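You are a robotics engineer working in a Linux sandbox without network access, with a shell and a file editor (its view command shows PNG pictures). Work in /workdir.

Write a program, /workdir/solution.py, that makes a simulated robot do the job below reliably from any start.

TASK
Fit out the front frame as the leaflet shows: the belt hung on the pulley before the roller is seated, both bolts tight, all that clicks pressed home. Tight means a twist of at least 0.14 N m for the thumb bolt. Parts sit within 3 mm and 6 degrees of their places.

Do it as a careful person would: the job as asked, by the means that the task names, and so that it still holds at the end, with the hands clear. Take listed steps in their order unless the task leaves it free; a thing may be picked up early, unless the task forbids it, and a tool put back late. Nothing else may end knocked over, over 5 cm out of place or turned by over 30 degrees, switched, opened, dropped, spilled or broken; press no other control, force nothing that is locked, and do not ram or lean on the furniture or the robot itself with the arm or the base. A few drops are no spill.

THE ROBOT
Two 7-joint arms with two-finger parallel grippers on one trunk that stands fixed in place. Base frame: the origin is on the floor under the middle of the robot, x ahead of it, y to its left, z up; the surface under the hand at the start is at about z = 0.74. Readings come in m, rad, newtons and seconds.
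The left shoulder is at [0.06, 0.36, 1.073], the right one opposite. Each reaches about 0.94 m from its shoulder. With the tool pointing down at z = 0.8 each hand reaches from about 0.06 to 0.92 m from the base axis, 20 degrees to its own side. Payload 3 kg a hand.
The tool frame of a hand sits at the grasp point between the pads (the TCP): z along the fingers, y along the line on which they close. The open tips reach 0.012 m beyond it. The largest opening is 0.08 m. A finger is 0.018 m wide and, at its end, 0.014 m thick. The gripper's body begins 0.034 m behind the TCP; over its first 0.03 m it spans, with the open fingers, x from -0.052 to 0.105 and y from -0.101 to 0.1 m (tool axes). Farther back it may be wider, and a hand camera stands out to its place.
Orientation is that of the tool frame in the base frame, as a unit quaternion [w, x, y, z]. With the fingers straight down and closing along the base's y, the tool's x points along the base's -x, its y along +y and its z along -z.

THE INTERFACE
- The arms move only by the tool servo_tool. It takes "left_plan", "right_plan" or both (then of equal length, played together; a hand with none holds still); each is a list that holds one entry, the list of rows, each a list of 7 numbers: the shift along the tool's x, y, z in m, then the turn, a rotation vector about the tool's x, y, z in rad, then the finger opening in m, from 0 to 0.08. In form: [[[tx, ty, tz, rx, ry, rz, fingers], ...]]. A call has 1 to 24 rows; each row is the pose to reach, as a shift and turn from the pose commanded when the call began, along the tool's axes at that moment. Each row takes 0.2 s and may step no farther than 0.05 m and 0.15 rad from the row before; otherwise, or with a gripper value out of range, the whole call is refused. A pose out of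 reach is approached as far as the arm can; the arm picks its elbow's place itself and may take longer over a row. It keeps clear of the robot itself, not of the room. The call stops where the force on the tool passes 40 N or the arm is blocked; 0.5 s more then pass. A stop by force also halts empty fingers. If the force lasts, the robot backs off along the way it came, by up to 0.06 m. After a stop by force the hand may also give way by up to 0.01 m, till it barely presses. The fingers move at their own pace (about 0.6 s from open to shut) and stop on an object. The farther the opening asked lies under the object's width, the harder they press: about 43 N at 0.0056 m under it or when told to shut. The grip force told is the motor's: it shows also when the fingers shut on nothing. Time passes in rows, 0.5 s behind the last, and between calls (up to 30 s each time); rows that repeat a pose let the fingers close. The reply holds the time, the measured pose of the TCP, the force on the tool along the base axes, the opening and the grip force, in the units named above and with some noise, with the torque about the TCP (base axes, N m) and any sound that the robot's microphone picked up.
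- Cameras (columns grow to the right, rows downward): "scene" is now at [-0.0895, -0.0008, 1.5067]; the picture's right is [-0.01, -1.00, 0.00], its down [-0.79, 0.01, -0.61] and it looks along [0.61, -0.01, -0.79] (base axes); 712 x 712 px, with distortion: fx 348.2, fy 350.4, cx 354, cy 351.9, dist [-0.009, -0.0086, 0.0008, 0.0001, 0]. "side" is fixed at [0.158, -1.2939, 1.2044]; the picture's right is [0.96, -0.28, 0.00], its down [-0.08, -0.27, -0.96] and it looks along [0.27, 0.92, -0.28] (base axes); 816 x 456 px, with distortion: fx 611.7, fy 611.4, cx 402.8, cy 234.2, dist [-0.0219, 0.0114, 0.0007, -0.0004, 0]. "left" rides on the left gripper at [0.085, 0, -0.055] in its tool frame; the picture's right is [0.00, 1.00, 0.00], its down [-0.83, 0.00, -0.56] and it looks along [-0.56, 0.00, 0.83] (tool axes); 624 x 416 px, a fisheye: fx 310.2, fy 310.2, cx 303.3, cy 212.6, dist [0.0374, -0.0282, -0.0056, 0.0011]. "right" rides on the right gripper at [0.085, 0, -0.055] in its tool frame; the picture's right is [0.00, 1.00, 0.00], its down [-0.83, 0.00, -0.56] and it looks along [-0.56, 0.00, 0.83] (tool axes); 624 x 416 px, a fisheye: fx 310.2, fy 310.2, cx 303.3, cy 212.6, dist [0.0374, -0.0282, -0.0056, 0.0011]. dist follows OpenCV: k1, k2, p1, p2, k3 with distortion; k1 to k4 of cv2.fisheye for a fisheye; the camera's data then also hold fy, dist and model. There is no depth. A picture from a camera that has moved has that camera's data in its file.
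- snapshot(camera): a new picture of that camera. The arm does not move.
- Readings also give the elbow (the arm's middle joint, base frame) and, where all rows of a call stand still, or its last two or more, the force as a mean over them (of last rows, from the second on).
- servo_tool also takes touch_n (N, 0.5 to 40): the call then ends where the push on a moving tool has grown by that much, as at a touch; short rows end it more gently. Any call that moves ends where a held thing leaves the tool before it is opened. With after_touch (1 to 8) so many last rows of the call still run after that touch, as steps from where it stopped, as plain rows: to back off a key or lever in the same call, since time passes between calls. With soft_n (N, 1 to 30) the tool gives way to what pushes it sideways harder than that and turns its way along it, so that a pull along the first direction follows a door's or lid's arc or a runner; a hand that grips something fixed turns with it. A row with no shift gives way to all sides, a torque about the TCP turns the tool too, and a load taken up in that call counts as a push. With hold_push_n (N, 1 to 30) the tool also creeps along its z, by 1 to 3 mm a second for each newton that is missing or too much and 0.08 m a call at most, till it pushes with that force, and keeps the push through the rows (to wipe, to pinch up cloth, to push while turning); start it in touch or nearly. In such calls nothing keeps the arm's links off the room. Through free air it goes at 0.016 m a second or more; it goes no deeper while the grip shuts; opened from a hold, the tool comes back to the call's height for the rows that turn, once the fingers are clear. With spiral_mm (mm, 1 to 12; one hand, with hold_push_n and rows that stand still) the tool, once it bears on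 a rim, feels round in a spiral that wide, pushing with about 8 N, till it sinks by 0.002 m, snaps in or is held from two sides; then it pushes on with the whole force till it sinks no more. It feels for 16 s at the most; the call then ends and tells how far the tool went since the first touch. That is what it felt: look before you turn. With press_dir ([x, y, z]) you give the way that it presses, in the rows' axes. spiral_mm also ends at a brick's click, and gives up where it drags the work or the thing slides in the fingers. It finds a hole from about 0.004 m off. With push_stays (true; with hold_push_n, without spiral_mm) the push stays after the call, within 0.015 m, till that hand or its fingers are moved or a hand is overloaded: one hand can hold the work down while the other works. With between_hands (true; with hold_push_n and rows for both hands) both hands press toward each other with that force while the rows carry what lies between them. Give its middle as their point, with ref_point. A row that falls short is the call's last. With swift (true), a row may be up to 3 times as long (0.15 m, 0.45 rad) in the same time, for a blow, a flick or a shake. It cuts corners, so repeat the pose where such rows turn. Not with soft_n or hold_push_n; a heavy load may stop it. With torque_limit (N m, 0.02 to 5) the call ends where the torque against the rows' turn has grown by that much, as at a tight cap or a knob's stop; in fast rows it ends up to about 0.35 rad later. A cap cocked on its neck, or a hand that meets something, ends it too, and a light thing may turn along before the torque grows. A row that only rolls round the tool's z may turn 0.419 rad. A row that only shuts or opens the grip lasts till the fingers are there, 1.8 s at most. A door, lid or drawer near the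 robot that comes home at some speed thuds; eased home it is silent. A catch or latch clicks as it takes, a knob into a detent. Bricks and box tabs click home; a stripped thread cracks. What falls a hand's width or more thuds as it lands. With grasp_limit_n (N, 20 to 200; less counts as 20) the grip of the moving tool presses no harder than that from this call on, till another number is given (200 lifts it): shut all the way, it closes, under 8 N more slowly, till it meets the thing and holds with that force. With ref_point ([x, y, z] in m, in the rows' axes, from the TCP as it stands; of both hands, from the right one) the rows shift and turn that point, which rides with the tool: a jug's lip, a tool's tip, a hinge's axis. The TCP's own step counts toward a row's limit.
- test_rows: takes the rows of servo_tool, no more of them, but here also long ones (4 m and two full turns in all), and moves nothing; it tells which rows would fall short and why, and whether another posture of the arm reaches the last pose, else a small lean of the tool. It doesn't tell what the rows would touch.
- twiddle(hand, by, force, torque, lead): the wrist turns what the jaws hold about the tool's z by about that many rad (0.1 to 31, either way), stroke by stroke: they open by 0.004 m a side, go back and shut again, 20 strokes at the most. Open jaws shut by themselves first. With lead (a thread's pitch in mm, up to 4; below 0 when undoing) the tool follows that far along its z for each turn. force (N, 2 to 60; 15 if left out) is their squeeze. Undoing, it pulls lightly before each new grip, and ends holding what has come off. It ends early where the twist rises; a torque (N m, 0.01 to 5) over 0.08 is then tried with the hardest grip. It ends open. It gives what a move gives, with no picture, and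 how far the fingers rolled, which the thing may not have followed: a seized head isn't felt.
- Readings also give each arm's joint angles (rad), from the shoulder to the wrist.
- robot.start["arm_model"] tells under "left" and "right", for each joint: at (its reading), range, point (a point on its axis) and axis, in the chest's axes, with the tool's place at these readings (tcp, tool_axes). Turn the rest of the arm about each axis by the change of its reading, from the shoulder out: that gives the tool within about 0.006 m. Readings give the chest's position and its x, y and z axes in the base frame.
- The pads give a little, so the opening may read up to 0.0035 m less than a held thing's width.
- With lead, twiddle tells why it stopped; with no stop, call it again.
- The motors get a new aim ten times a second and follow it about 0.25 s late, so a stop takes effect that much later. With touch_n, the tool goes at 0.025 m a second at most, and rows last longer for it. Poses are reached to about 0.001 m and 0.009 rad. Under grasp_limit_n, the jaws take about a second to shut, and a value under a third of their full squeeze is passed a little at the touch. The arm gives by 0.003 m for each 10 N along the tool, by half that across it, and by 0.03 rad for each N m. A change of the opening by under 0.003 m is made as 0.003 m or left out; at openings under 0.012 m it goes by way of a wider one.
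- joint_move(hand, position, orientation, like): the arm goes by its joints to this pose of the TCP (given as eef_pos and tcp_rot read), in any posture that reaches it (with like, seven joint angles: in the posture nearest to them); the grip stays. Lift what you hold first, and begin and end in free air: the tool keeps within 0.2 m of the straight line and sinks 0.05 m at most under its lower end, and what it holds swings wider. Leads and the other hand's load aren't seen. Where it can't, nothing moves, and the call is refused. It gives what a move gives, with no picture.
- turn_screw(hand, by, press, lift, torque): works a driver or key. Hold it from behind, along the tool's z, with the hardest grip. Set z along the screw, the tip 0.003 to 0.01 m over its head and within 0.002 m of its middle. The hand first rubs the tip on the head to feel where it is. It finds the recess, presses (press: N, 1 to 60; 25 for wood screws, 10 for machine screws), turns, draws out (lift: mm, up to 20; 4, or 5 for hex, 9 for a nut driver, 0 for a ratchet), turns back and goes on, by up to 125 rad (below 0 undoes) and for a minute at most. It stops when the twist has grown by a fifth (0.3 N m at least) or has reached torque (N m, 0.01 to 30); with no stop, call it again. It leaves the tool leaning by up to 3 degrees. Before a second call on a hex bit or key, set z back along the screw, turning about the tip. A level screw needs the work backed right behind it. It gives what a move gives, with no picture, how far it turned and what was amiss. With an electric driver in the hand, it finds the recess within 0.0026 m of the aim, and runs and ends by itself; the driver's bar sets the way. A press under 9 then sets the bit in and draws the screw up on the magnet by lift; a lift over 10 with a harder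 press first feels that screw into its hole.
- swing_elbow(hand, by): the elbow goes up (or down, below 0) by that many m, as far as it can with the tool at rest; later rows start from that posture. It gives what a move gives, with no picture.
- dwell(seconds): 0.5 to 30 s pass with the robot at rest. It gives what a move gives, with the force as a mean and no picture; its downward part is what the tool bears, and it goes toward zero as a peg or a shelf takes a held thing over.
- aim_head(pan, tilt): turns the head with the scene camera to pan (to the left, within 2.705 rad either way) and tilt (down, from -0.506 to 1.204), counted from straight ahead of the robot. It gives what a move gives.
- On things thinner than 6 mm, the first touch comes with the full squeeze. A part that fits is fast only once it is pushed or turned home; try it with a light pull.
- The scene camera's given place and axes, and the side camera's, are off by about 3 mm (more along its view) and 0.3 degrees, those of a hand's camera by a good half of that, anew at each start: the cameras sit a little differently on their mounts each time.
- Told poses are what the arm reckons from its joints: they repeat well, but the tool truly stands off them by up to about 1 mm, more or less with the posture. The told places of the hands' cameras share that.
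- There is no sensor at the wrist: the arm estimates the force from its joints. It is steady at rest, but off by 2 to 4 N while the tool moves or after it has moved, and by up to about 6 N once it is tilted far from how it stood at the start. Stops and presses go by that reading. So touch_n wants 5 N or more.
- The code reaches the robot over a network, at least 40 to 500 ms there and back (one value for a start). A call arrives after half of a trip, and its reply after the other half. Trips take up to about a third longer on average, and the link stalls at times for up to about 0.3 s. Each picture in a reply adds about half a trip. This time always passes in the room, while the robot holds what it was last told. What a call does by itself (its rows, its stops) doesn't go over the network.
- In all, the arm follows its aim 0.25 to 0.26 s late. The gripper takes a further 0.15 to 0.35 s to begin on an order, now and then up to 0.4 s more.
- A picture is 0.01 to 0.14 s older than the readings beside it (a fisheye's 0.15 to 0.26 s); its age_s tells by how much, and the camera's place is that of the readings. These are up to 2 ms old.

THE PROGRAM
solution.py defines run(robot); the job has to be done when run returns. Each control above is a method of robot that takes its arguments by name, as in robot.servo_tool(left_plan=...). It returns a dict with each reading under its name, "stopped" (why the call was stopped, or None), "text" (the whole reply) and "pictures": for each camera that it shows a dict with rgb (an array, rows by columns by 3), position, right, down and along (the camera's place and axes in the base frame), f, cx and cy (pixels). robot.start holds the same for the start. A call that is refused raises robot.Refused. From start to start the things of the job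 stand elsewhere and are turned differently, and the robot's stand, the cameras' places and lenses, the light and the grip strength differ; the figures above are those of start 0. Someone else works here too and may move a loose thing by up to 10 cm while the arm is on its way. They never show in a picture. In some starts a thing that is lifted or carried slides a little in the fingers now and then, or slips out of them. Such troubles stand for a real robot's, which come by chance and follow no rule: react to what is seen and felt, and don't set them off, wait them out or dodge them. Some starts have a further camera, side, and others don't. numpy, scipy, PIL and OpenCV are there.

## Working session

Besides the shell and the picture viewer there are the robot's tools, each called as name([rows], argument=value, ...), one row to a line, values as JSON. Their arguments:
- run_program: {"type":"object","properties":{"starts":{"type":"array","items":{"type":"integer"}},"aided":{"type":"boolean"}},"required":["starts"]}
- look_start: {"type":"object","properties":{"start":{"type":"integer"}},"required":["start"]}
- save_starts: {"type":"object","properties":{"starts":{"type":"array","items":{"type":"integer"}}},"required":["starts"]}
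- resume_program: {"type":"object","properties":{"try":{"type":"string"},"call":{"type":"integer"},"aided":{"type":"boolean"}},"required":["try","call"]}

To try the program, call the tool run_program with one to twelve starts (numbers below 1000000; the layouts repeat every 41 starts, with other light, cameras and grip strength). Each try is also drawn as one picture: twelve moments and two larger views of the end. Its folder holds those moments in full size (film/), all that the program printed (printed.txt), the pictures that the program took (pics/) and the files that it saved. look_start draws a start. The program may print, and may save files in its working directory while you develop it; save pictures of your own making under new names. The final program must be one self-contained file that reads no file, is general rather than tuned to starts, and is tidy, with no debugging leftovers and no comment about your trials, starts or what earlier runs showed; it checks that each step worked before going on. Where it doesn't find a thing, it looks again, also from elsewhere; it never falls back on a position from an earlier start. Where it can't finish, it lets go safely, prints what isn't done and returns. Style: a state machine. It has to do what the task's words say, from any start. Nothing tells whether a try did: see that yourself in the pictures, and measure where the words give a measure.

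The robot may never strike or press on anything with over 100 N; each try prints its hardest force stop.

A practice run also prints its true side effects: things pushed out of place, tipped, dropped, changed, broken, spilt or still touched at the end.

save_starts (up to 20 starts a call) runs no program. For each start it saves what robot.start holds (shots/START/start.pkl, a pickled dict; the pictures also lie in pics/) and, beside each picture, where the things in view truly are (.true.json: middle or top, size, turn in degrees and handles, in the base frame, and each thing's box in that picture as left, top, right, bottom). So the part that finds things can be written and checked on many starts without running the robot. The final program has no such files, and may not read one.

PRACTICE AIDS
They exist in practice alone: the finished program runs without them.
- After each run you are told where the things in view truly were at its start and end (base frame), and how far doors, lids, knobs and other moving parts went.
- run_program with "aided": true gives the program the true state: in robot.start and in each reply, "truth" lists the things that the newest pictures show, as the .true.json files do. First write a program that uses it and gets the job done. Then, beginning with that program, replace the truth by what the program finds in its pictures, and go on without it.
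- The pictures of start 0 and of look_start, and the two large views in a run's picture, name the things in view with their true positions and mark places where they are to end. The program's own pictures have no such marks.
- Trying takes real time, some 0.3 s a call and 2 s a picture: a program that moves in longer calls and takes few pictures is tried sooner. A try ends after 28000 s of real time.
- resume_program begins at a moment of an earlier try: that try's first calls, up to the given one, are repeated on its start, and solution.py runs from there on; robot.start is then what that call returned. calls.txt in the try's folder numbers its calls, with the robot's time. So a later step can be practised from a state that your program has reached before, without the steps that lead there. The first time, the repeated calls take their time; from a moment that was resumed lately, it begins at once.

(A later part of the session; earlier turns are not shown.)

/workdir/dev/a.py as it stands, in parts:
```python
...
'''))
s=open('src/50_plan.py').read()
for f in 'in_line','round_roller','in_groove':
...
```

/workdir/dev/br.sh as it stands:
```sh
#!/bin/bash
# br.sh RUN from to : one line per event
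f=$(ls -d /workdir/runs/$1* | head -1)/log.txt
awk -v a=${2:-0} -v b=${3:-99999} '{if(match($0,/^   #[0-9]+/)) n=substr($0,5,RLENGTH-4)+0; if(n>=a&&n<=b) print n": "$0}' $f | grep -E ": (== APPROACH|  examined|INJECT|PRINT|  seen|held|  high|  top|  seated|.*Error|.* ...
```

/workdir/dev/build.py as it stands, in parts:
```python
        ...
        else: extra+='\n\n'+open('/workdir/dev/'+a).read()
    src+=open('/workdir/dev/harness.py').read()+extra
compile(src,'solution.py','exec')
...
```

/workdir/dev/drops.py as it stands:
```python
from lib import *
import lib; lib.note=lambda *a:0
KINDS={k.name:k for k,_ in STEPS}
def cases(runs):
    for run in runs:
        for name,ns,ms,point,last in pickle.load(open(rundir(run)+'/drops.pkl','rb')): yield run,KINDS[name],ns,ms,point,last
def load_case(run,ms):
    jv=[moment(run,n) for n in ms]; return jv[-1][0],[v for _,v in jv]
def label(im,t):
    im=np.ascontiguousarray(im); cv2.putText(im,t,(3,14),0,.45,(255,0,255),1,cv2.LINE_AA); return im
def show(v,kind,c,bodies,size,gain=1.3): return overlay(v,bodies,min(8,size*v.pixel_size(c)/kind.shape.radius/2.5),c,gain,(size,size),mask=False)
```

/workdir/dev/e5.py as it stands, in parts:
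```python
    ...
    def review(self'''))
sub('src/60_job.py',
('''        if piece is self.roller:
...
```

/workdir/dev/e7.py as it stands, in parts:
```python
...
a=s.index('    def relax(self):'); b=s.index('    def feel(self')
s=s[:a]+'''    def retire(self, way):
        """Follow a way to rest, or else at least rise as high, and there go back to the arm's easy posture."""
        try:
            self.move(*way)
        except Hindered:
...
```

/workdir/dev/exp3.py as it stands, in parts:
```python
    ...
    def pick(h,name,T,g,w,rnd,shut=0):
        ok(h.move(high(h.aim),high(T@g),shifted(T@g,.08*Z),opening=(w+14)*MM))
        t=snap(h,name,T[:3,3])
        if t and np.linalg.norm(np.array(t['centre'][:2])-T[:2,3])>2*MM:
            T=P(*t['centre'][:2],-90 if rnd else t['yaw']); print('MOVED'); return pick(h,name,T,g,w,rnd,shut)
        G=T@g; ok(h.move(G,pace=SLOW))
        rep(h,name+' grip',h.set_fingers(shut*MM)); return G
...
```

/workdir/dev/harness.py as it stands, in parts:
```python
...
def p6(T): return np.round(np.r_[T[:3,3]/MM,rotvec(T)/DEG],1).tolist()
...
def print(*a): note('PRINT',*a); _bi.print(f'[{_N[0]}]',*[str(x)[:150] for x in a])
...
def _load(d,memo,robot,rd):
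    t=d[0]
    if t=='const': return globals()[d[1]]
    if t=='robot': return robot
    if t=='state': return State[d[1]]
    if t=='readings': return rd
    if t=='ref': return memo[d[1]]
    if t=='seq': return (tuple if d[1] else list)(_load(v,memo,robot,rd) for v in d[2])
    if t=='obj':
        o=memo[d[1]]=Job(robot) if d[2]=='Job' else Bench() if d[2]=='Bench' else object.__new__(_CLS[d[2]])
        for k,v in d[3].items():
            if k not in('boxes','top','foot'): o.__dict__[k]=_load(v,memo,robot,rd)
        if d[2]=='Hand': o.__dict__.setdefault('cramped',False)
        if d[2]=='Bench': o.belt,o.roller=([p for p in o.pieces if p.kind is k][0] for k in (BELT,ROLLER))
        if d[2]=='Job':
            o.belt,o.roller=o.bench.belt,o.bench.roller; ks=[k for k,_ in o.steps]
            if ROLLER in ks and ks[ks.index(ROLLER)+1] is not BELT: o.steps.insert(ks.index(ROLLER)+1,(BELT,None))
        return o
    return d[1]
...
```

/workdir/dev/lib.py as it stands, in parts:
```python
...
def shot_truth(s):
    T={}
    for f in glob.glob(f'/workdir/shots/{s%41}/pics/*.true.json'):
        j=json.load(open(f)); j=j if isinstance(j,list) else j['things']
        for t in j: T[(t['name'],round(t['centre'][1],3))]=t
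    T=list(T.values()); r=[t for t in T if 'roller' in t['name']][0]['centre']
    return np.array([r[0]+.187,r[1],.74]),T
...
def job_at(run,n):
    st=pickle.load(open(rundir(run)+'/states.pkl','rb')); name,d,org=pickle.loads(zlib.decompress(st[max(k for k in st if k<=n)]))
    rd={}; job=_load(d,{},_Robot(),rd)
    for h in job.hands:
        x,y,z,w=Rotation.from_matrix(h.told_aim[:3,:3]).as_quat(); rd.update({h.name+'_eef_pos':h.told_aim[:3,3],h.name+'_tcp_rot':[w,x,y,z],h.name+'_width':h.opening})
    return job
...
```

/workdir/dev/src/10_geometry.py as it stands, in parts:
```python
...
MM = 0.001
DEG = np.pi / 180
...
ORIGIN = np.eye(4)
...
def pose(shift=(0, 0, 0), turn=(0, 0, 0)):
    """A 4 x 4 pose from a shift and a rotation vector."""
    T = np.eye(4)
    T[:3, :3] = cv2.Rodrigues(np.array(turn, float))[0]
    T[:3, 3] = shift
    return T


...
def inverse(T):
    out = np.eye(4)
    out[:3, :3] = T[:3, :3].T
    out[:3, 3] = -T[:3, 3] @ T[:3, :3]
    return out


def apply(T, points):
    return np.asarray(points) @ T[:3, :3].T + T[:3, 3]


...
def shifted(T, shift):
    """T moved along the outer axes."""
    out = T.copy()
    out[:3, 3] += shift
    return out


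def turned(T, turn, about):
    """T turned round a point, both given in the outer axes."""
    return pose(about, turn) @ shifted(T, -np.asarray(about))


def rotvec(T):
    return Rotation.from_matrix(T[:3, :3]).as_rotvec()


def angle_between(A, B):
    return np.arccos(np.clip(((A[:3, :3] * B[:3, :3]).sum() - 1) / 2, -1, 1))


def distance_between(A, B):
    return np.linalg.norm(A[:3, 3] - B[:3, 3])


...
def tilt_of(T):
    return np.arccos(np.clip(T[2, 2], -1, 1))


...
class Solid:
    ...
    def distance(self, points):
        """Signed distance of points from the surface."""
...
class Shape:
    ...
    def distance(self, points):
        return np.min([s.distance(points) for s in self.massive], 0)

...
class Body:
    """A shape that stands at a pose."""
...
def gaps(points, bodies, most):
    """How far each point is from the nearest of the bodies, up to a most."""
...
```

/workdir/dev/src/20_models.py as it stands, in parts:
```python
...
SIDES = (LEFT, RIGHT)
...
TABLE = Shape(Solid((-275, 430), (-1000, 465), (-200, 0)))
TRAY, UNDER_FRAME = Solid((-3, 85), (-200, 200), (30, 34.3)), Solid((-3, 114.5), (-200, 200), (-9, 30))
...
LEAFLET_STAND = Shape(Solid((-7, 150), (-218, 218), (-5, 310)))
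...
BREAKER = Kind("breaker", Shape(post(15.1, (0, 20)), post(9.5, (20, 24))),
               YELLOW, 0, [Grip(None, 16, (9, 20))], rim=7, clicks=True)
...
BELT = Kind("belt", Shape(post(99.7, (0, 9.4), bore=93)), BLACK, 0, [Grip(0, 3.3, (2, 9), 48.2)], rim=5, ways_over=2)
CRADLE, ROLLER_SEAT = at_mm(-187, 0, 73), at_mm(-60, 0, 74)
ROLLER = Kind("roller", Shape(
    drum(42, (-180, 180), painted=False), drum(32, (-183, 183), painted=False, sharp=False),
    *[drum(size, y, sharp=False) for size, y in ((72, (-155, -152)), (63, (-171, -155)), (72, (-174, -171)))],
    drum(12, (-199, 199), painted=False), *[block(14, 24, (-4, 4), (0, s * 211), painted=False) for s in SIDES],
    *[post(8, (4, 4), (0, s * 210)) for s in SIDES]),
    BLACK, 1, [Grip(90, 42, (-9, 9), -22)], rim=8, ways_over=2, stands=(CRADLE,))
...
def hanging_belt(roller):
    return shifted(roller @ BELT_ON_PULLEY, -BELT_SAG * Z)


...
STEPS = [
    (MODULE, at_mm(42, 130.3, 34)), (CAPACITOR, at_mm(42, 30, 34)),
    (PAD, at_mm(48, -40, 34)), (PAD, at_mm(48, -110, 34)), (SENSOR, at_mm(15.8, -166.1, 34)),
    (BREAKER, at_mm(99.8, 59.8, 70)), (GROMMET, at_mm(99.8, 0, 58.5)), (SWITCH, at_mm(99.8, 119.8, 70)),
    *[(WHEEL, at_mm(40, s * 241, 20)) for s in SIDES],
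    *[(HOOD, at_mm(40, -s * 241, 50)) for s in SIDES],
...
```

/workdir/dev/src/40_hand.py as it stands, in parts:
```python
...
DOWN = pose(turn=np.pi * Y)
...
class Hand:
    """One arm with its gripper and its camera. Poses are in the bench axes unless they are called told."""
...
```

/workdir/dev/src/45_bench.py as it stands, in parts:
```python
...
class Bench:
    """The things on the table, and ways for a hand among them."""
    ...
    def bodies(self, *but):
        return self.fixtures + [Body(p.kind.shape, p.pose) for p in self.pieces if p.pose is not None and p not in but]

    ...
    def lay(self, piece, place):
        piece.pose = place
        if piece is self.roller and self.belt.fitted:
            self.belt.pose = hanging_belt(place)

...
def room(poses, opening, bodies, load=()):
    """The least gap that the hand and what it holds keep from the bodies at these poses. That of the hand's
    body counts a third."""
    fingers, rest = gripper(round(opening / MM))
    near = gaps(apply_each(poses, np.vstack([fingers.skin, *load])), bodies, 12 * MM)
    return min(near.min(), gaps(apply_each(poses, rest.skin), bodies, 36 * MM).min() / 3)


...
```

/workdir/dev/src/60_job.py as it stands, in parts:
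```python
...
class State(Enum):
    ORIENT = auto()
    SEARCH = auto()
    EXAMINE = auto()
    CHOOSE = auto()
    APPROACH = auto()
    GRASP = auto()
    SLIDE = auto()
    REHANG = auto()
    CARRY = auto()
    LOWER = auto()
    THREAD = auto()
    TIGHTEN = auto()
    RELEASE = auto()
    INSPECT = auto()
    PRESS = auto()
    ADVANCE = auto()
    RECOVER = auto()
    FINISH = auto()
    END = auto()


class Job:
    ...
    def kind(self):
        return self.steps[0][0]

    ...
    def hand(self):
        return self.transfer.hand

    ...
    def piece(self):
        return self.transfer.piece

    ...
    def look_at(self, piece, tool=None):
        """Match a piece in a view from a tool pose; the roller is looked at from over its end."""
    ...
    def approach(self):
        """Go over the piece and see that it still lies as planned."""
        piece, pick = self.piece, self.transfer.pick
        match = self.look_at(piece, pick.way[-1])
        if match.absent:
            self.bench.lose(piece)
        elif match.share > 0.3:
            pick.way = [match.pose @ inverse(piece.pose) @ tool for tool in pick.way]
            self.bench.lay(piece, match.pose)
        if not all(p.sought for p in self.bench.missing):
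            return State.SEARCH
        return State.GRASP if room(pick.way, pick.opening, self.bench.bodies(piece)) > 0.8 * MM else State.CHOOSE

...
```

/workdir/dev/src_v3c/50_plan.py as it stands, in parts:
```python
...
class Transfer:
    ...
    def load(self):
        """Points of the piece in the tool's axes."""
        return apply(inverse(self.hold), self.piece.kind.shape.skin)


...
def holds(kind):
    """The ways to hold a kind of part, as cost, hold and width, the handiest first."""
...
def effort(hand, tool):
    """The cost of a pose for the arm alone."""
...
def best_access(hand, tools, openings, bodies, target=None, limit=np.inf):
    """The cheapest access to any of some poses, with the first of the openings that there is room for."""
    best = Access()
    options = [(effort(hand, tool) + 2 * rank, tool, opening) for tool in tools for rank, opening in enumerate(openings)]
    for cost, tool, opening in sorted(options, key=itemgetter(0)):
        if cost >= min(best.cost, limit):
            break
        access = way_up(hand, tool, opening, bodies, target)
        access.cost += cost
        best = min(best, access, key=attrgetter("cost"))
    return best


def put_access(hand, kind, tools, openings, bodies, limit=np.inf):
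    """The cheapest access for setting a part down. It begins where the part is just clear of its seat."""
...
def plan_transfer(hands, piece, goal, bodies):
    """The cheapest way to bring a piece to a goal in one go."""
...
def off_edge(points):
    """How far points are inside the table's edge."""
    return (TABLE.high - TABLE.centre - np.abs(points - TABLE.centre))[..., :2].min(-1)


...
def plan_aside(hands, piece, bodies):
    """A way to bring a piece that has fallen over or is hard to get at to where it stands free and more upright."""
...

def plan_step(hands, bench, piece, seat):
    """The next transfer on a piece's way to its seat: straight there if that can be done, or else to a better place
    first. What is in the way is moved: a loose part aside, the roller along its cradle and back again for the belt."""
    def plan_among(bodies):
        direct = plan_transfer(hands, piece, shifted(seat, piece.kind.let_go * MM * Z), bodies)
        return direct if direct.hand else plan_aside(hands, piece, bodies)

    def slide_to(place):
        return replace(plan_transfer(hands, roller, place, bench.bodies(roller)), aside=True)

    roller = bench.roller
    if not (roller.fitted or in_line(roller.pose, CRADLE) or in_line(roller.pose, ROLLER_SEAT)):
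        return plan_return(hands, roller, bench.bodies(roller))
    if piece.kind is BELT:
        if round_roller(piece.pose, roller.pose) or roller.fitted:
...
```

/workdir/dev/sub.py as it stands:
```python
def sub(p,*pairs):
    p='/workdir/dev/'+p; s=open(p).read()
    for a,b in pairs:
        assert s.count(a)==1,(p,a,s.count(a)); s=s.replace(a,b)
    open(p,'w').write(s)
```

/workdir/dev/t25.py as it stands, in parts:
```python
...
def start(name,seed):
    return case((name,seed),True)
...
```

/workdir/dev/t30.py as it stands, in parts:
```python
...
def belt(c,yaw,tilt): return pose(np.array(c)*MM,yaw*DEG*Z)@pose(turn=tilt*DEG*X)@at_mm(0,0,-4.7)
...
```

```bash
cd /workdir/dev; cat t10.py; cat > t48.py <<'E'
from drops import *
job=job_at('035_start33',148); b=job.bench; p=[p for p in b.pieces if p.kind is BREAKER][0]; seat=job.steps[0][1] if job.kind is BREAKER else job.steps[1][1]
print(p6(p.pose),p6(b.roller.pose),[h.shoulder for h in job.hands])
for dy in 0,23,46,-23,-46:
    B=[*b.bodies(p,b.roller),Body(ROLLER.shape,shifted(CRADLE,dy*MM*Y))]; t=time.time()
    d=plan_transfer(job.hands,p,seat,B); a=plan_aside(job.hands,p,B) if not d.hand else d
    print(dy,d.cost,a.cost,round(time.time()-t),a.hand and (a.hand.name,p6(a.pick.way[0]@DOWN),len(a.pick.way)))
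E
OMP_NUM_THREADS=1 python t48.py; ./br.sh 035_start33 196 260 220
```

```text
from lib import *
import lib; lib.note=lambda *a:0
KINDS={k.name.split()[-1]:k for k,_ in STEPS}
def truth_bench(s):
    st=pickle.load(open(f'/workdir/shots/{s}/start.pkl','rb')); o,tr=shot_truth(s)
    hands=[Hand(None,sd,dict(st),pose(o)) for sd in SIDES]; bench=Bench()
    for h in hands: h.told_aim=inverse(h.base)@h.rest
    sv=View(st['pictures']['scene']); sv.pose=inverse(pose(o))@sv.told
    bench.fixtures.append(Body(LEAFLET_STAND,nudge(LEAFLET,find_leaflet(sv),[sv],bench.bodies(),42*MM,12*DEG)))
    for t in tr:
        k=KINDS.get(t['name'].split()[-1])
        if k is None: print('?',t['name']); continue
        p=[p for p in bench.pieces if p.kind is k and p.pose is None][0]
        p.pose=pose((np.array(t['centre'])-o)*(1,1,0),(t['yaw']+90)*DEG*Z)
        if k.stands: p.pose=min(k.stands,key=lambda T:distance_between(T,p.pose))
    return hands,bench
if __name__=='__main__':
  for s in range(int(sys.argv[1]),40,2):
    hands,bench=truth_bench(s); line=f'{s:2d}'; t=time.time()
    for kind,seat in STEPS:
        ps=[p for p in bench.pieces if p.kind is kind and p.pose is not None and not p.fitted]
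        if kind is BELT: bench.first(BELT).pose=None; continue
        if not ps: continue
        p=min(ps,key=lambda p:distance_between(p.pose,seat))
        tf=plan_transfer(hands,p,shifted(seat,kind.let_go*MM*Z),bench.bodies(p))
        line+=f' {kind.name.split()[-1][:3]}:'+(f'{tf.hand.name[0]}{tf.cost:.0f}'+(f'/{tilt_of(tf.hold@DOWN)/DEG:.0f}' if tilt_of(tf.hold@DOWN)>.01 else '')+'s'*(len(tf.pick.way)>2) if tf.hand else 'XXXX')
        p.pose,p.fitted=seat,True
    print(line,f'{time.time()-t:.0f}s',flush=True)
[-121.32 -158.71   -0.07    0.      0.     -0.  ] [-187.      0.23   73.      0.      0.      0.  ] [array([-0.64,  0.37,  0.33]), array([-0.64, -0.34,  0.33])]
0 inf inf 6 None
23 inf inf 4 None
46 inf inf 4 None
-23 inf inf 4 None
-46 inf inf 3 None

196: > breaker try 13 | right cost 0.21 [-187,0.2,73] hold [0,-22,3,0,0,90] open 54.00 way 2 aside seen [0,0.1,0,0,0,0] 1.66 1.00; seen [0,-0.1,0,0,0,0] 1.81 1.00;
207: > breaker try 14 | right cost 25.91 [-121.2,-158.8,-0.2] hold [-1.9,0,28,0,15,0] open 30.81 way 2 aside seen [-0.1,-0.3,0,0,0,0] 1.68 1.00;
214: PRINT breaker,carry: it has left the fingers
225: examined breaker [ 135. -435. 7.] tilt 90.96 1.69 1.00
226: > breaker try 16 | right cost 28.45 [131.3,-423,7.7] hold [8.4,0,5.2,0,95,0] open 28.43 way 2 aside seen [0,-0.2,-0.7,-0.7,0.1,0] 1.71 1.00; held 1.75 [-0.9,-0.1,0.8] 1.75 [-2.6,1,0.3] 1.75 [-2.6,1,0.3];
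247: examined breaker [-157. -275. 8.] tilt 86.83 1.66 1.00
248: > breaker try 17 | right cost 8.03 [-155.3,-263.1,7.2] hold [8.5,0,15.1,0,70,0] open 27.04 way 2 aside seen [-0.1,0,0,-0.4,0,0] 1.81 1.00; held 1.70 [0,0,-0.2] 1.77 [3.6,-2.9,-1.1] 1.77 [3.6,-2.9,-1.1];
```

```bash
cd /workdir/dev; cat > t49.py <<'E'
from drops import *
L={}
for d in sorted(glob.glob('/workdir/runs/*/states.pkl'),reverse=True):
    run=d.split('/')[-2]; s=int(run.split('start')[1])%41
    if s in L: continue
    try:
        st=pickle.load(open(d,'rb'))
        if min(st)>0: continue
        for n in sorted(st):
            name=pickle.loads(zlib.decompress(st[n]))[0]
            if name not in('ORIENT','SEARCH','EXAMINE','CHOOSE','SURVEY'): break
        j=job_at(run,n); P=[(p.kind.name,p.pose) for p in j.bench.pieces]
        if all(T is not None for _,T in P): L[s]=(run,P,j.bench.fixtures[-1].pose)
    except Exception as e: print(run,repr(e)[:80])
pickle.dump(L,open('/workdir/dev/layouts.pkl','wb')); print({s:v[0][:3] for s,v in sorted(L.items())},[s for s in range(41) if s not in L])
E
OMP_NUM_THREADS=1 python t49.py 2>&1 | tail -5 | cut -c1-900
```

```text
030_start17 ValueError('min() iterable argument is empty')
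{1: '017', 2: '017', 3: '019', 4: '012', 5: '018', 6: '018', 7: '021', 8: '021', 9: '021', 10: '018', 11: '018', 12: '018', 13: '018', 14: '021', 15: '029', 16: '018', 17: '029', 18: '019', 19: '029', 20: '029', 21: '031', 22: '032', 23: '032', 24: '032', 25: '032', 26: '032', 27: '029', 28: '032', 29: '036', 30: '036', 31: '035', 32: '029', 33: '035', 34: '035', 35: '035', 36: '036', 37: '035'} [0, 38, 39, 40]
```

```bash
cd /workdir/dev; cat > t50.py <<'E'
from drops import *
L=pickle.load(open('layouts.pkl','rb'))
def bench_of(s,rng):
    st=pickle.load(open(f'/workdir/shots/{s}/start.pkl','rb')); o,tr=shot_truth(s)
    hands=[Hand(None,sd,dict(st),pose(o)) for sd in SIDES]; bench=Bench()
    for h in hands: h.told_aim=inverse(h.base)@h.rest
    bench.fixtures.append(Body(LEAFLET_STAND,L[s][2]))
    for name,T in L[s][1]:
        k=KINDS[name]; p=[p for p in bench.pieces if p.kind is k and p.pose is None][0]
        p.pose=turned(shifted(T,rng.normal(0,.3*MM,3)*(k is not ROLLER,1,0)),rng.normal(0,DEG)*Z*(k.ways_round>1),T[:3,3])
    return hands,bench
def do_step(hands,bench,kind,seat):
    out=''
    for _ in range(6):
        if kind is BELT: seat=hanging_belt(bench.roller.pose)
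        p=min([p for p in bench.loose if p.kind is kind],key=lambda p:distance_between(p.pose,seat))
        tf=plan_step(hands,bench,p,seat)
        if not tf.hand: out+=f'XXXX{(p.pose[:2,3]/MM).round()}'; break
        out+=f'{tf.piece.kind.name[:2] if tf.piece is not p else "a"*tf.aside}{tf.cost:.0f} '
        if not tf.aside: break
        bench.lay(tf.piece,tf.goal if tilt_of(tf.goal)>.6 or tf.piece.kind.stands else pose(tf.goal[:3,3]*(1,1,0),rotvec(tf.goal)*Z))
    else: out+='LOOP'
    p.fitted=True; bench.lay(p,seat); return out.strip()
if __name__=='__main__':
  for s in (eval(sys.argv[1])):
    hands,bench=bench_of(s,np.random.default_rng(int(sys.argv[2]))); line=f'{s:2d}'; t=time.time()
    for kind,seat in STEPS:
        if kind is BELT and bench.belt.fitted: continue
        o=do_step(hands,bench,kind,seat)
        if not o.isdigit() or int(o)>7: line+=f' | {kind.name.split()[-1][:3]} {o}'
    print(line,f'| {time.time()-t:.0f}s',flush=True)
E
export OMP_NUM_THREADS=1; (timeout 560 python t50.py "range(1,38,2)" 0 > /tmp/o1 2>&1 &  timeout 560 python t50.py "range(2,38,2)" 0 > /tmp/o2 2>&1; wait); sort -n /tmp/o1 /tmp/o2
```

```text
 1 | sen 12 | cus 8 | 16s
 2 | swi ro0 12 | hoo a4 2 | bel ro0 0 | cus 12 | 39s
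 3 | sen a9 2 | swi ro0 a12 1 | bel ro0 1 | cus 12 | 37s
 4 | swi a9 1 | cus 11 | cus 14 | 32s
 5 | gro a9 2 | 25s
 6 | swi ro0 a12 1 | bel ro0 0 | 19s
 7 | sen 8 | bre a22 1 | gro a11 2 | swi a8 3 | 36s
 8 | gro a5 2 | 22s
 9 | hoo 10 | cus a15 0 | 25s
10 | swi ro0 a5 0 | bel ro0 0 | cus 14 | 26s
11 | bre ro0 a12 0 | gro a5 2 | swi 12 | hoo a7 2 | bel ro0 0 | bum a14 1 | cus 13 | 52s
12 | bre ro0 a19 0 | gro ro0 5 | bel ro0 1 | cus 16 | 36s
13 | gro a8 0 | hoo 11 | hoo 11 | 25s
14 | bum 17 | 17s
15 | gro ro0 a11 4 | swi a19 1 | bel ro0 0 | 30s
16 | sen a9 1 | hoo 9 | 18s
17 | swi 8 | cus 8 | 16s
18 | gro a9 3 | hoo 11 | bum 11 | 25s
19 | bre ro0 a22 0 | gro a6 1 | bel ro0 1 | 31s
20 | bre ro0 a12 0 | gro ro0 7 | bel ro0 0 | cus a9 2 | 33s
21 | bre ro0 a13 0 | swi ro0 a9 0 | hoo a6 1 | bel ro0 1 | 38s
22 | swi a8 3 | cus 9 | 22s
23 | mod 8 | 10s
24 | swi 18 | hoo 8 | cus a8 2 | 18s
25 | sen 9 | swi ro0 a20 1 | bel ro0 1 | 19s
26 | gro ro0 a11 1 | bel ro0 1 | bum 10 | 31s
27 | gro 16 | cus 9 | 20s
28 | bre ro0 a23 0 | swi ro0 11 | bel ro0 0 | 32s
29 | gro a13 2 | swi 10 | hoo 15 | 21s
30 | swi ro0 a8 0 | hoo 9 | bel ro0 0 | 24s
31 | gro 11 | swi a21 6 | hoo 11 | 15s
32 | swi 14 | 17s
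33 | sen 8 | bre XXXX[-121. -158.] | gro ro0 7 | swi a5 2 | bel ro0 1 | 34s
34 | swi a11 1 | hoo 8 | 17s
35 | sen 13 | hoo 15 | 14s
36 | swi a12 3 | cus 13 | 25s
37 | gro ro0 a9 1 | hoo XXXX[110.  87.] | bel ro0 1 | 28s
```

```bash
cd /workdir/dev; cat > t51.py <<'E'
from t50 import *
def case(seed):
    rng=np.random.default_rng(seed); s=int(rng.integers(1,37)); hands,bench=bench_of(s,rng)
    i=rng.choice([i for i,(k,_) in enumerate(STEPS) if not k.stands and i!=14])
    for kind,seat in STEPS[:i]:
        if kind is BELT: bench.belt.fitted=True; bench.lay(bench.roller,bench.roller.pose); continue
        p=min([p for p in bench.loose if p.kind is kind],key=lambda p:distance_between(p.pose,seat)); p.fitted=True; bench.lay(p,seat)
    kind,seat=STEPS[i]; p=min([p for p in bench.loose if p.kind is kind],key=lambda p:distance_between(p.pose,seat if seat is not None else ORIGIN))
    for _ in range(200):
        a=rng.uniform(0,6.28); T=shifted(p.pose,rng.uniform(.04,.1)*np.array([np.cos(a),np.sin(a),0])); P=apply(T,kind.shape.skin)
        if off_edge(P).min()>.01 and P[:,1].min()>-.47 and gaps(P,[b for b in bench.bodies(p) if b.shape is not TABLE],.02).min()>.008 and UNDER_FRAME.distance(P).min()>.008: p.pose=T; break
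    return s,hands,bench,kind,seat
if __name__=='__main__':
    n=0
    for seed in eval(sys.argv[1]):
        s,hands,bench,kind,seat=case(seed); t=time.time(); o=do_step(hands,bench,kind,seat); n+=1
        print(seed,s,kind.name,o,round(time.time()-t),'s',flush=True)
E
export OMP_NUM_THREADS=1; (timeout 560 python t51.py "range(1,400,2)" > /tmp/o1 2>&1 &  timeout 560 python t51.py "range(2,400,2)" > /tmp/o2 2>&1; wait); cat /tmp/o1 /tmp/o2 | wc -l; sort -n /tmp/o1 /tmp/o2 | grep -E "XXXX|LOOP|Error"
```

```text
399
80 33 bumper XXXX[188. 202.] 5 s
106 20 cushion XXXX[ 175. -165.] 6 s
349 28 breaker XXXX[-198. -127.] 8 s
355 18 motor pad XXXX[249. 385.] 16 s
398 33 cushion XXXX[ -5. 246.] 4 s
```

```bash
cd /workdir/dev; cat > t52.py <<'E'
from drops import *
for d in sorted(glob.glob('/workdir/runs/*/states.pkl')):
    run=d.split('/')[-2]
    try:
        st=pickle.load(open(d,'rb'))
        if not st or min(st)>0 or int(run[:3])<12: continue
        first={}; seen=set(); touched=set()
        for n in sorted(st):
            name=pickle.loads(zlib.decompress(st[n]))[0]
            if name not in('APPROACH','GRASP','CHOOSE','ADVANCE','SEARCH'): continue
            j=job_at(run,n)
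            for i,p in enumerate(j.bench.pieces):
                if p.pose is None or i in touched or i in seen: continue
                first.setdefault(i,p.pose)
                if distance_between(first[i],p.pose)>.02 and not p.fitted:
                    seen.add(i); P=apply(p.pose,p.kind.shape.skin); B=[b for b in j.bench.bodies(p) if b.shape is not TABLE]
                    g=min(gaps(P*(1,1,0)+h*Z,B,.1).min() for h in (.005,.02,.035,.06,.073))
                    print(run,p.kind.name,(first[i][:2,3]/MM).round(),'->',(p.pose[:2,3]/MM).round(),'turn',round(angle_between(first[i],p.pose)/DEG),'plan gap',round(g/MM),'edge',round(off_edge(P).min()/MM))
            if name=='GRASP': touched.add(j.bench.pieces.index(j.transfer.piece))
    except Exception as e: print(run,repr(e)[:60])
E
OMP_NUM_THREADS=1 timeout 500 python t52.py
```

```text
018_start14 bumper [ 107. -265.] -> [  57. -301.] turn 0 plan gap 28 edge 318
018_start8 motor pad [147. 407.] -> [ 89. 433.] turn 0 plan gap 35 edge 17
018_start9 hood [-41. 296.] -> [-64. 289.] turn 13 plan gap 36 edge 147
021_start8 motor pad [147. 407.] -> [ 82. 416.] turn 0 plan gap 26 edge 35
029_start19 hood [-42. 341.] -> [14. 32.] turn 93 plan gap -2 edge 271
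029_start20 capacitor [-116.  379.] -> [-119.  312.] turn 0 plan gap 22 edge 141
035_start37 hood [110.  87.] -> [113. 165.] turn 25 plan gap -10 edge 269
036_start37 bumper [ 112. -303.] -> [ 140. -305.] turn 12 plan gap 65 edge 276
```

```bash
cd /workdir/dev; cat > t48.py <<'E'
from drops import *
job=job_at('035_start33',148); b=job.bench; p=[p for p in b.pieces if p.kind is BREAKER][0]; seat=job.steps[0][1] if job.kind is BREAKER else job.steps[1][1]
for n in int(sys.argv[1]),:
  BREAKER.turns=[pose(turn=a*Z) for a in np.linspace(0,2*np.pi,n,False)]
  for dy in 0,46,-46:
    B=[*b.bodies(p,b.roller),Body(ROLLER.shape,shifted(CRADLE,dy*MM*Y))]; t=time.time()
    d=plan_transfer(job.hands,p,seat,B); t1=time.time()-t; a=plan_aside(job.hands,p,B) if not d.hand else d
    print(n,dy,d.cost,a.cost,round(t1),round(time.time()-t),a.hand and (a.hand.name,p6(a.pick.way[0]@DOWN),len(a.pick.way),room(a.pick.way[:1],a.pick.opening,B)/MM))
E
export OMP_NUM_THREADS=1; python t48.py 48 & python t48.py 72; wait
```

```text
48 0 inf inf 7 10 None
48 46 inf inf 7 8 None
48 -46 inf inf 7 8 None
72 0 inf inf 11 14 None
72 46 inf inf 10 12 None
72 -46 inf inf 10 11 None
```

```bash
cd /workdir/dev; cat > t48.py <<'E'
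from drops import *
job=job_at('035_start33',148); b=job.bench; p=[p for p in b.pieces if p.kind is BREAKER][0]
print([(q.kind.name,(q.pose[:2,3]/MM).round().tolist()) for q in b.pieces if distance_between(q.pose,p.pose)<.16])
j2=job_at('035_start33',207); print('used',p6(j2.transfer.pick.way[0]@DOWN),p6(j2.bench.roller.pose))
for dy in 0,46,-46:
    B=[*b.bodies(p,b.roller),Body(ROLLER.shape,shifted(CRADLE,dy*MM*Y))]; R=[]
    for c,hold,w in holds(BREAKER):
        for yaw in range(0,360,5):
            T=p.pose@pose(turn=yaw*DEG*Z)@hold; R.append((round(room([T],w+.006,B)/MM,1),yaw,p6(hold@DOWN)[::2],[round(float(effort(h,T)),1) for h in job.hands]))
    print(dy,*sorted(R,reverse=True)[:3],sep='\n  ')
E
export OMP_NUM_THREADS=1; python t48.py | sed 's/np.float64//g'
```

```text
[('sensor', [16.0, -166.0]), ('breaker', [-121.0, -159.0]), ('hood', [-56.0, -290.0])]
used [-119.03 -159.8    27.5     0.79   36.44  113.16] [-187.     45.93   73.      0.      0.      0.  ]Traceback (most recent call last):
  File "/workdir/dev/t48.py", line 10, in <module>
    print(dy,*sorted(R,reverse=True)[:3],sep='\n  ')
              ~~~~~~^^^^^^^^^^^^^^^^
ValueError: The truth value of an array with more than one element is ambiguous. Use a.any() or a.all()
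```

```bash
cd /workdir/dev; sed -i 's/sorted(R,reverse=True)/sorted(R,key=itemgetter(0),reverse=True)/' t48.py; export OMP_NUM_THREADS=1; python t48.py | sed 's/np.float64//g'
```

```text
[('sensor', [16.0, -166.0]), ('breaker', [-121.0, -159.0]), ('hood', [-56.0, -290.0])]
used [-119.03 -159.8    27.5     0.79   36.44  113.16] [-187.     45.93   73.      0.      0.      0.  ]
0
  ((-0.7), 125, array([ -1.03,  23.35, -20.  ]), [inf, 0.6])
  ((-0.9), 125, array([ -5.52,  22.38, -10.  ]), [2.8, 0.6])
  ((-1.1), 115, array([ -6.03,  23.35, -20.  ]), [inf, 0.6])
46
  ((0.9), 120, array([ -5.52,  22.38, -10.  ]), [2.8, 0.6])
  ((0.6), 115, array([ -5.52,  22.38, -10.  ]), [inf, 0.6])
  ((-0.1), 125, array([ -5.52,  22.38, -10.  ]), [2.8, 0.6])
-46
  ((-2.4), 165, array([ -0.52,  22.38, -10.  ]), [2.2, 0.8])
  ((-2.6), 335, array([ 1.03, 23.35, 20.  ]), [inf, 0.2])
  ((-2.7), 180, array([-0., 21., -0.]), [0.8, 0.9])
```

```bash
cd /workdir/dev; sed -n '/^class Body/,$p' src/10_geometry.py
```

```text
class Body:
    """A shape that stands at a pose."""

    def __init__(self, shape, place):
        self.shape, self.pose, self.back = shape, place, inverse(place)
        self.centre = apply(place, shape.centre)

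    @cached_property
    def top(self):
        return apply(self.pose, self.shape.skin)[:, 2].max()

    @cached_property
    def foot(self):
        """The point under its middle, as low as its lowest."""
        return np.r_[self.centre[:2], apply(self.pose, self.shape.skin)[:, 2].min()]

    @cached_property
    def boxes(self):
        """Lowest and highest corner of each solid, in the outer axes."""
        corners = np.array([apply(self.pose, s.corners) for s in self.shape.massive])
        return corners.min(1), corners.max(1)

    def hit(self, eye, rays, grow=0.0):
        lengths = np.full(len(rays), np.inf)
        towards = self.centre - eye
        near = towards @ towards - (rays @ towards) ** 2 < (self.shape.radius + 2 * grow) ** 2
        if near.any():
            lengths[near] = self.shape.hit(apply(self.back, eye), rays[near] @ self.pose[:3, :3], grow)
        return lengths


def hidden(eye, points, bodies, grow=1 * MM):
    """Which points the bodies hide from the eye."""
    rays, reach = unit(points - eye), np.linalg.norm(points - eye, axis=1)
    behind = np.zeros(len(points), bool)
    for body in bodies:
        behind |= body.hit(eye, rays, grow) < reach - 3 * grow
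    return behind


def gaps(points, bodies, most):
    """How far each point is from the nearest of the bodies, up to a most."""
    flat = points.reshape(-1, 3)
    order = np.argsort(flat[:, 1])
    xs, ys, zs = flat[order].T.copy()
    lowest, highest = flat.min(0) - most, flat.max(0) + most
    result = np.full(len(flat), most)
    for body in bodies:
        lows, highs = body.boxes
        for k in np.flatnonzero(((lows < highest) & (highs > lowest)).all(1)):
            low, high = lows[k] - most, highs[k] + most
            a, b = np.searchsorted(ys, (low[1], high[1]))
            near = order[a:b][(zs[a:b] < high[2]) & (xs[a:b] > low[0]) & (xs[a:b] < high[0])]
            if len(near):
                found = body.shape.massive[k].distance(apply(body.back, flat[near]))
                result[near] = np.minimum(result[near], found)
    return result.reshape(points.shape[:-1])
```

```bash
cd /workdir/dev; cat > e6.py <<'E'
from sub import sub
sub('src/10_geometry.py',
('''    """A shape that stands at a pose."""

    def __init__(self, shape, place):
        self.shape, self.pose, self.back = shape, place, inverse(place)
''','''    """A shape that stands at a pose. Gaps to it count as wider by its slack."""

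    def __init__(self, shape, place, slack=0.0):
        self.shape, self.pose, self.back, self.slack = shape, place, inverse(place), slack
'''),
("result[near] = np.minimum(result[near], found)","result[near] = np.minimum(result[near], found + body.slack)"))
sub('src/50_plan.py',
('''def plan_step(hands, bench, piece, seat):''','''def plan_step(hands, bench, piece, seat, slack=0.0):'''),
('''the roller along its cradle and back again for the belt."""
    def plan_among(bodies):
''','''the roller along its cradle and back again for the belt.
    Only where nothing else helps, the hand keeps a little less distance from things."""
    def plan_among(bodies):
        bodies = [Body(body.shape, body.pose, slack * (body.shape is not TABLE)) for body in bodies]
'''),
('''key=attrgetter("cost"))
    return best


def press_access''','''key=attrgetter("cost"))
    return best if best.hand or slack else plan_step(hands, bench, piece, seat, 1.2 * MM)


def press_access'''))
sub('src/60_job.py',
('''        piece, pick = self.piece, self.transfer.pick
        match = self.look_at(piece, pick.way[-1])
''','''        def clearance():
            return room(pick.way, pick.opening, self.bench.bodies(piece))

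        piece, pick = self.piece, self.transfer.pick
        match, least = self.look_at(piece, pick.way[-1]), min(clearance(), 1.2 * MM) - 0.4 * MM
'''),
("if room(pick.way, pick.opening, self.bench.bodies(piece)) > 0.8 * MM else","if clearance() > least else"))
sub('harness.py',("        if d[2]=='Hand':","        if d[2]=='Body': o.__dict__.setdefault('slack',0)\n        if d[2]=='Hand':"))
E
python e6.py; python build.py GO_ON=1; export OMP_NUM_THREADS=1; (for k in 0 1 2; do python t50.py "[33]" $k; done > /tmp/o1 2>&1 & python t51.py "[80,106,349,355,398]" > /tmp/o2 2>&1; wait); cat /tmp/o1 /tmp/o2
```

```text
2561 lines
33 | sen 8 | bre ro0 12 | gro ro0 7 | swi a5 2 | bel ro0 1 | 61s
33 | sen 8 | bre ro0 12 | gro ro0 8 | swi a3 2 | bel ro0 1 | 61s
33 | sen 8 | bre ro0 12 | gro ro0 7 | swi a4 2 | bel ro0 1 | 61s
80 33 bumper XXXX[188. 202.] 7 s
106 20 cushion XXXX[ 175. -165.] 8 s
349 28 breaker ro0 a22 0 38 s
355 18 motor pad XXXX[249. 385.] 30 s
398 33 cushion 15 9 s
```

```bash
cd /workdir/dev; python build.py GO_ON=1 CAP=1000
```

```text
2562 lines
```

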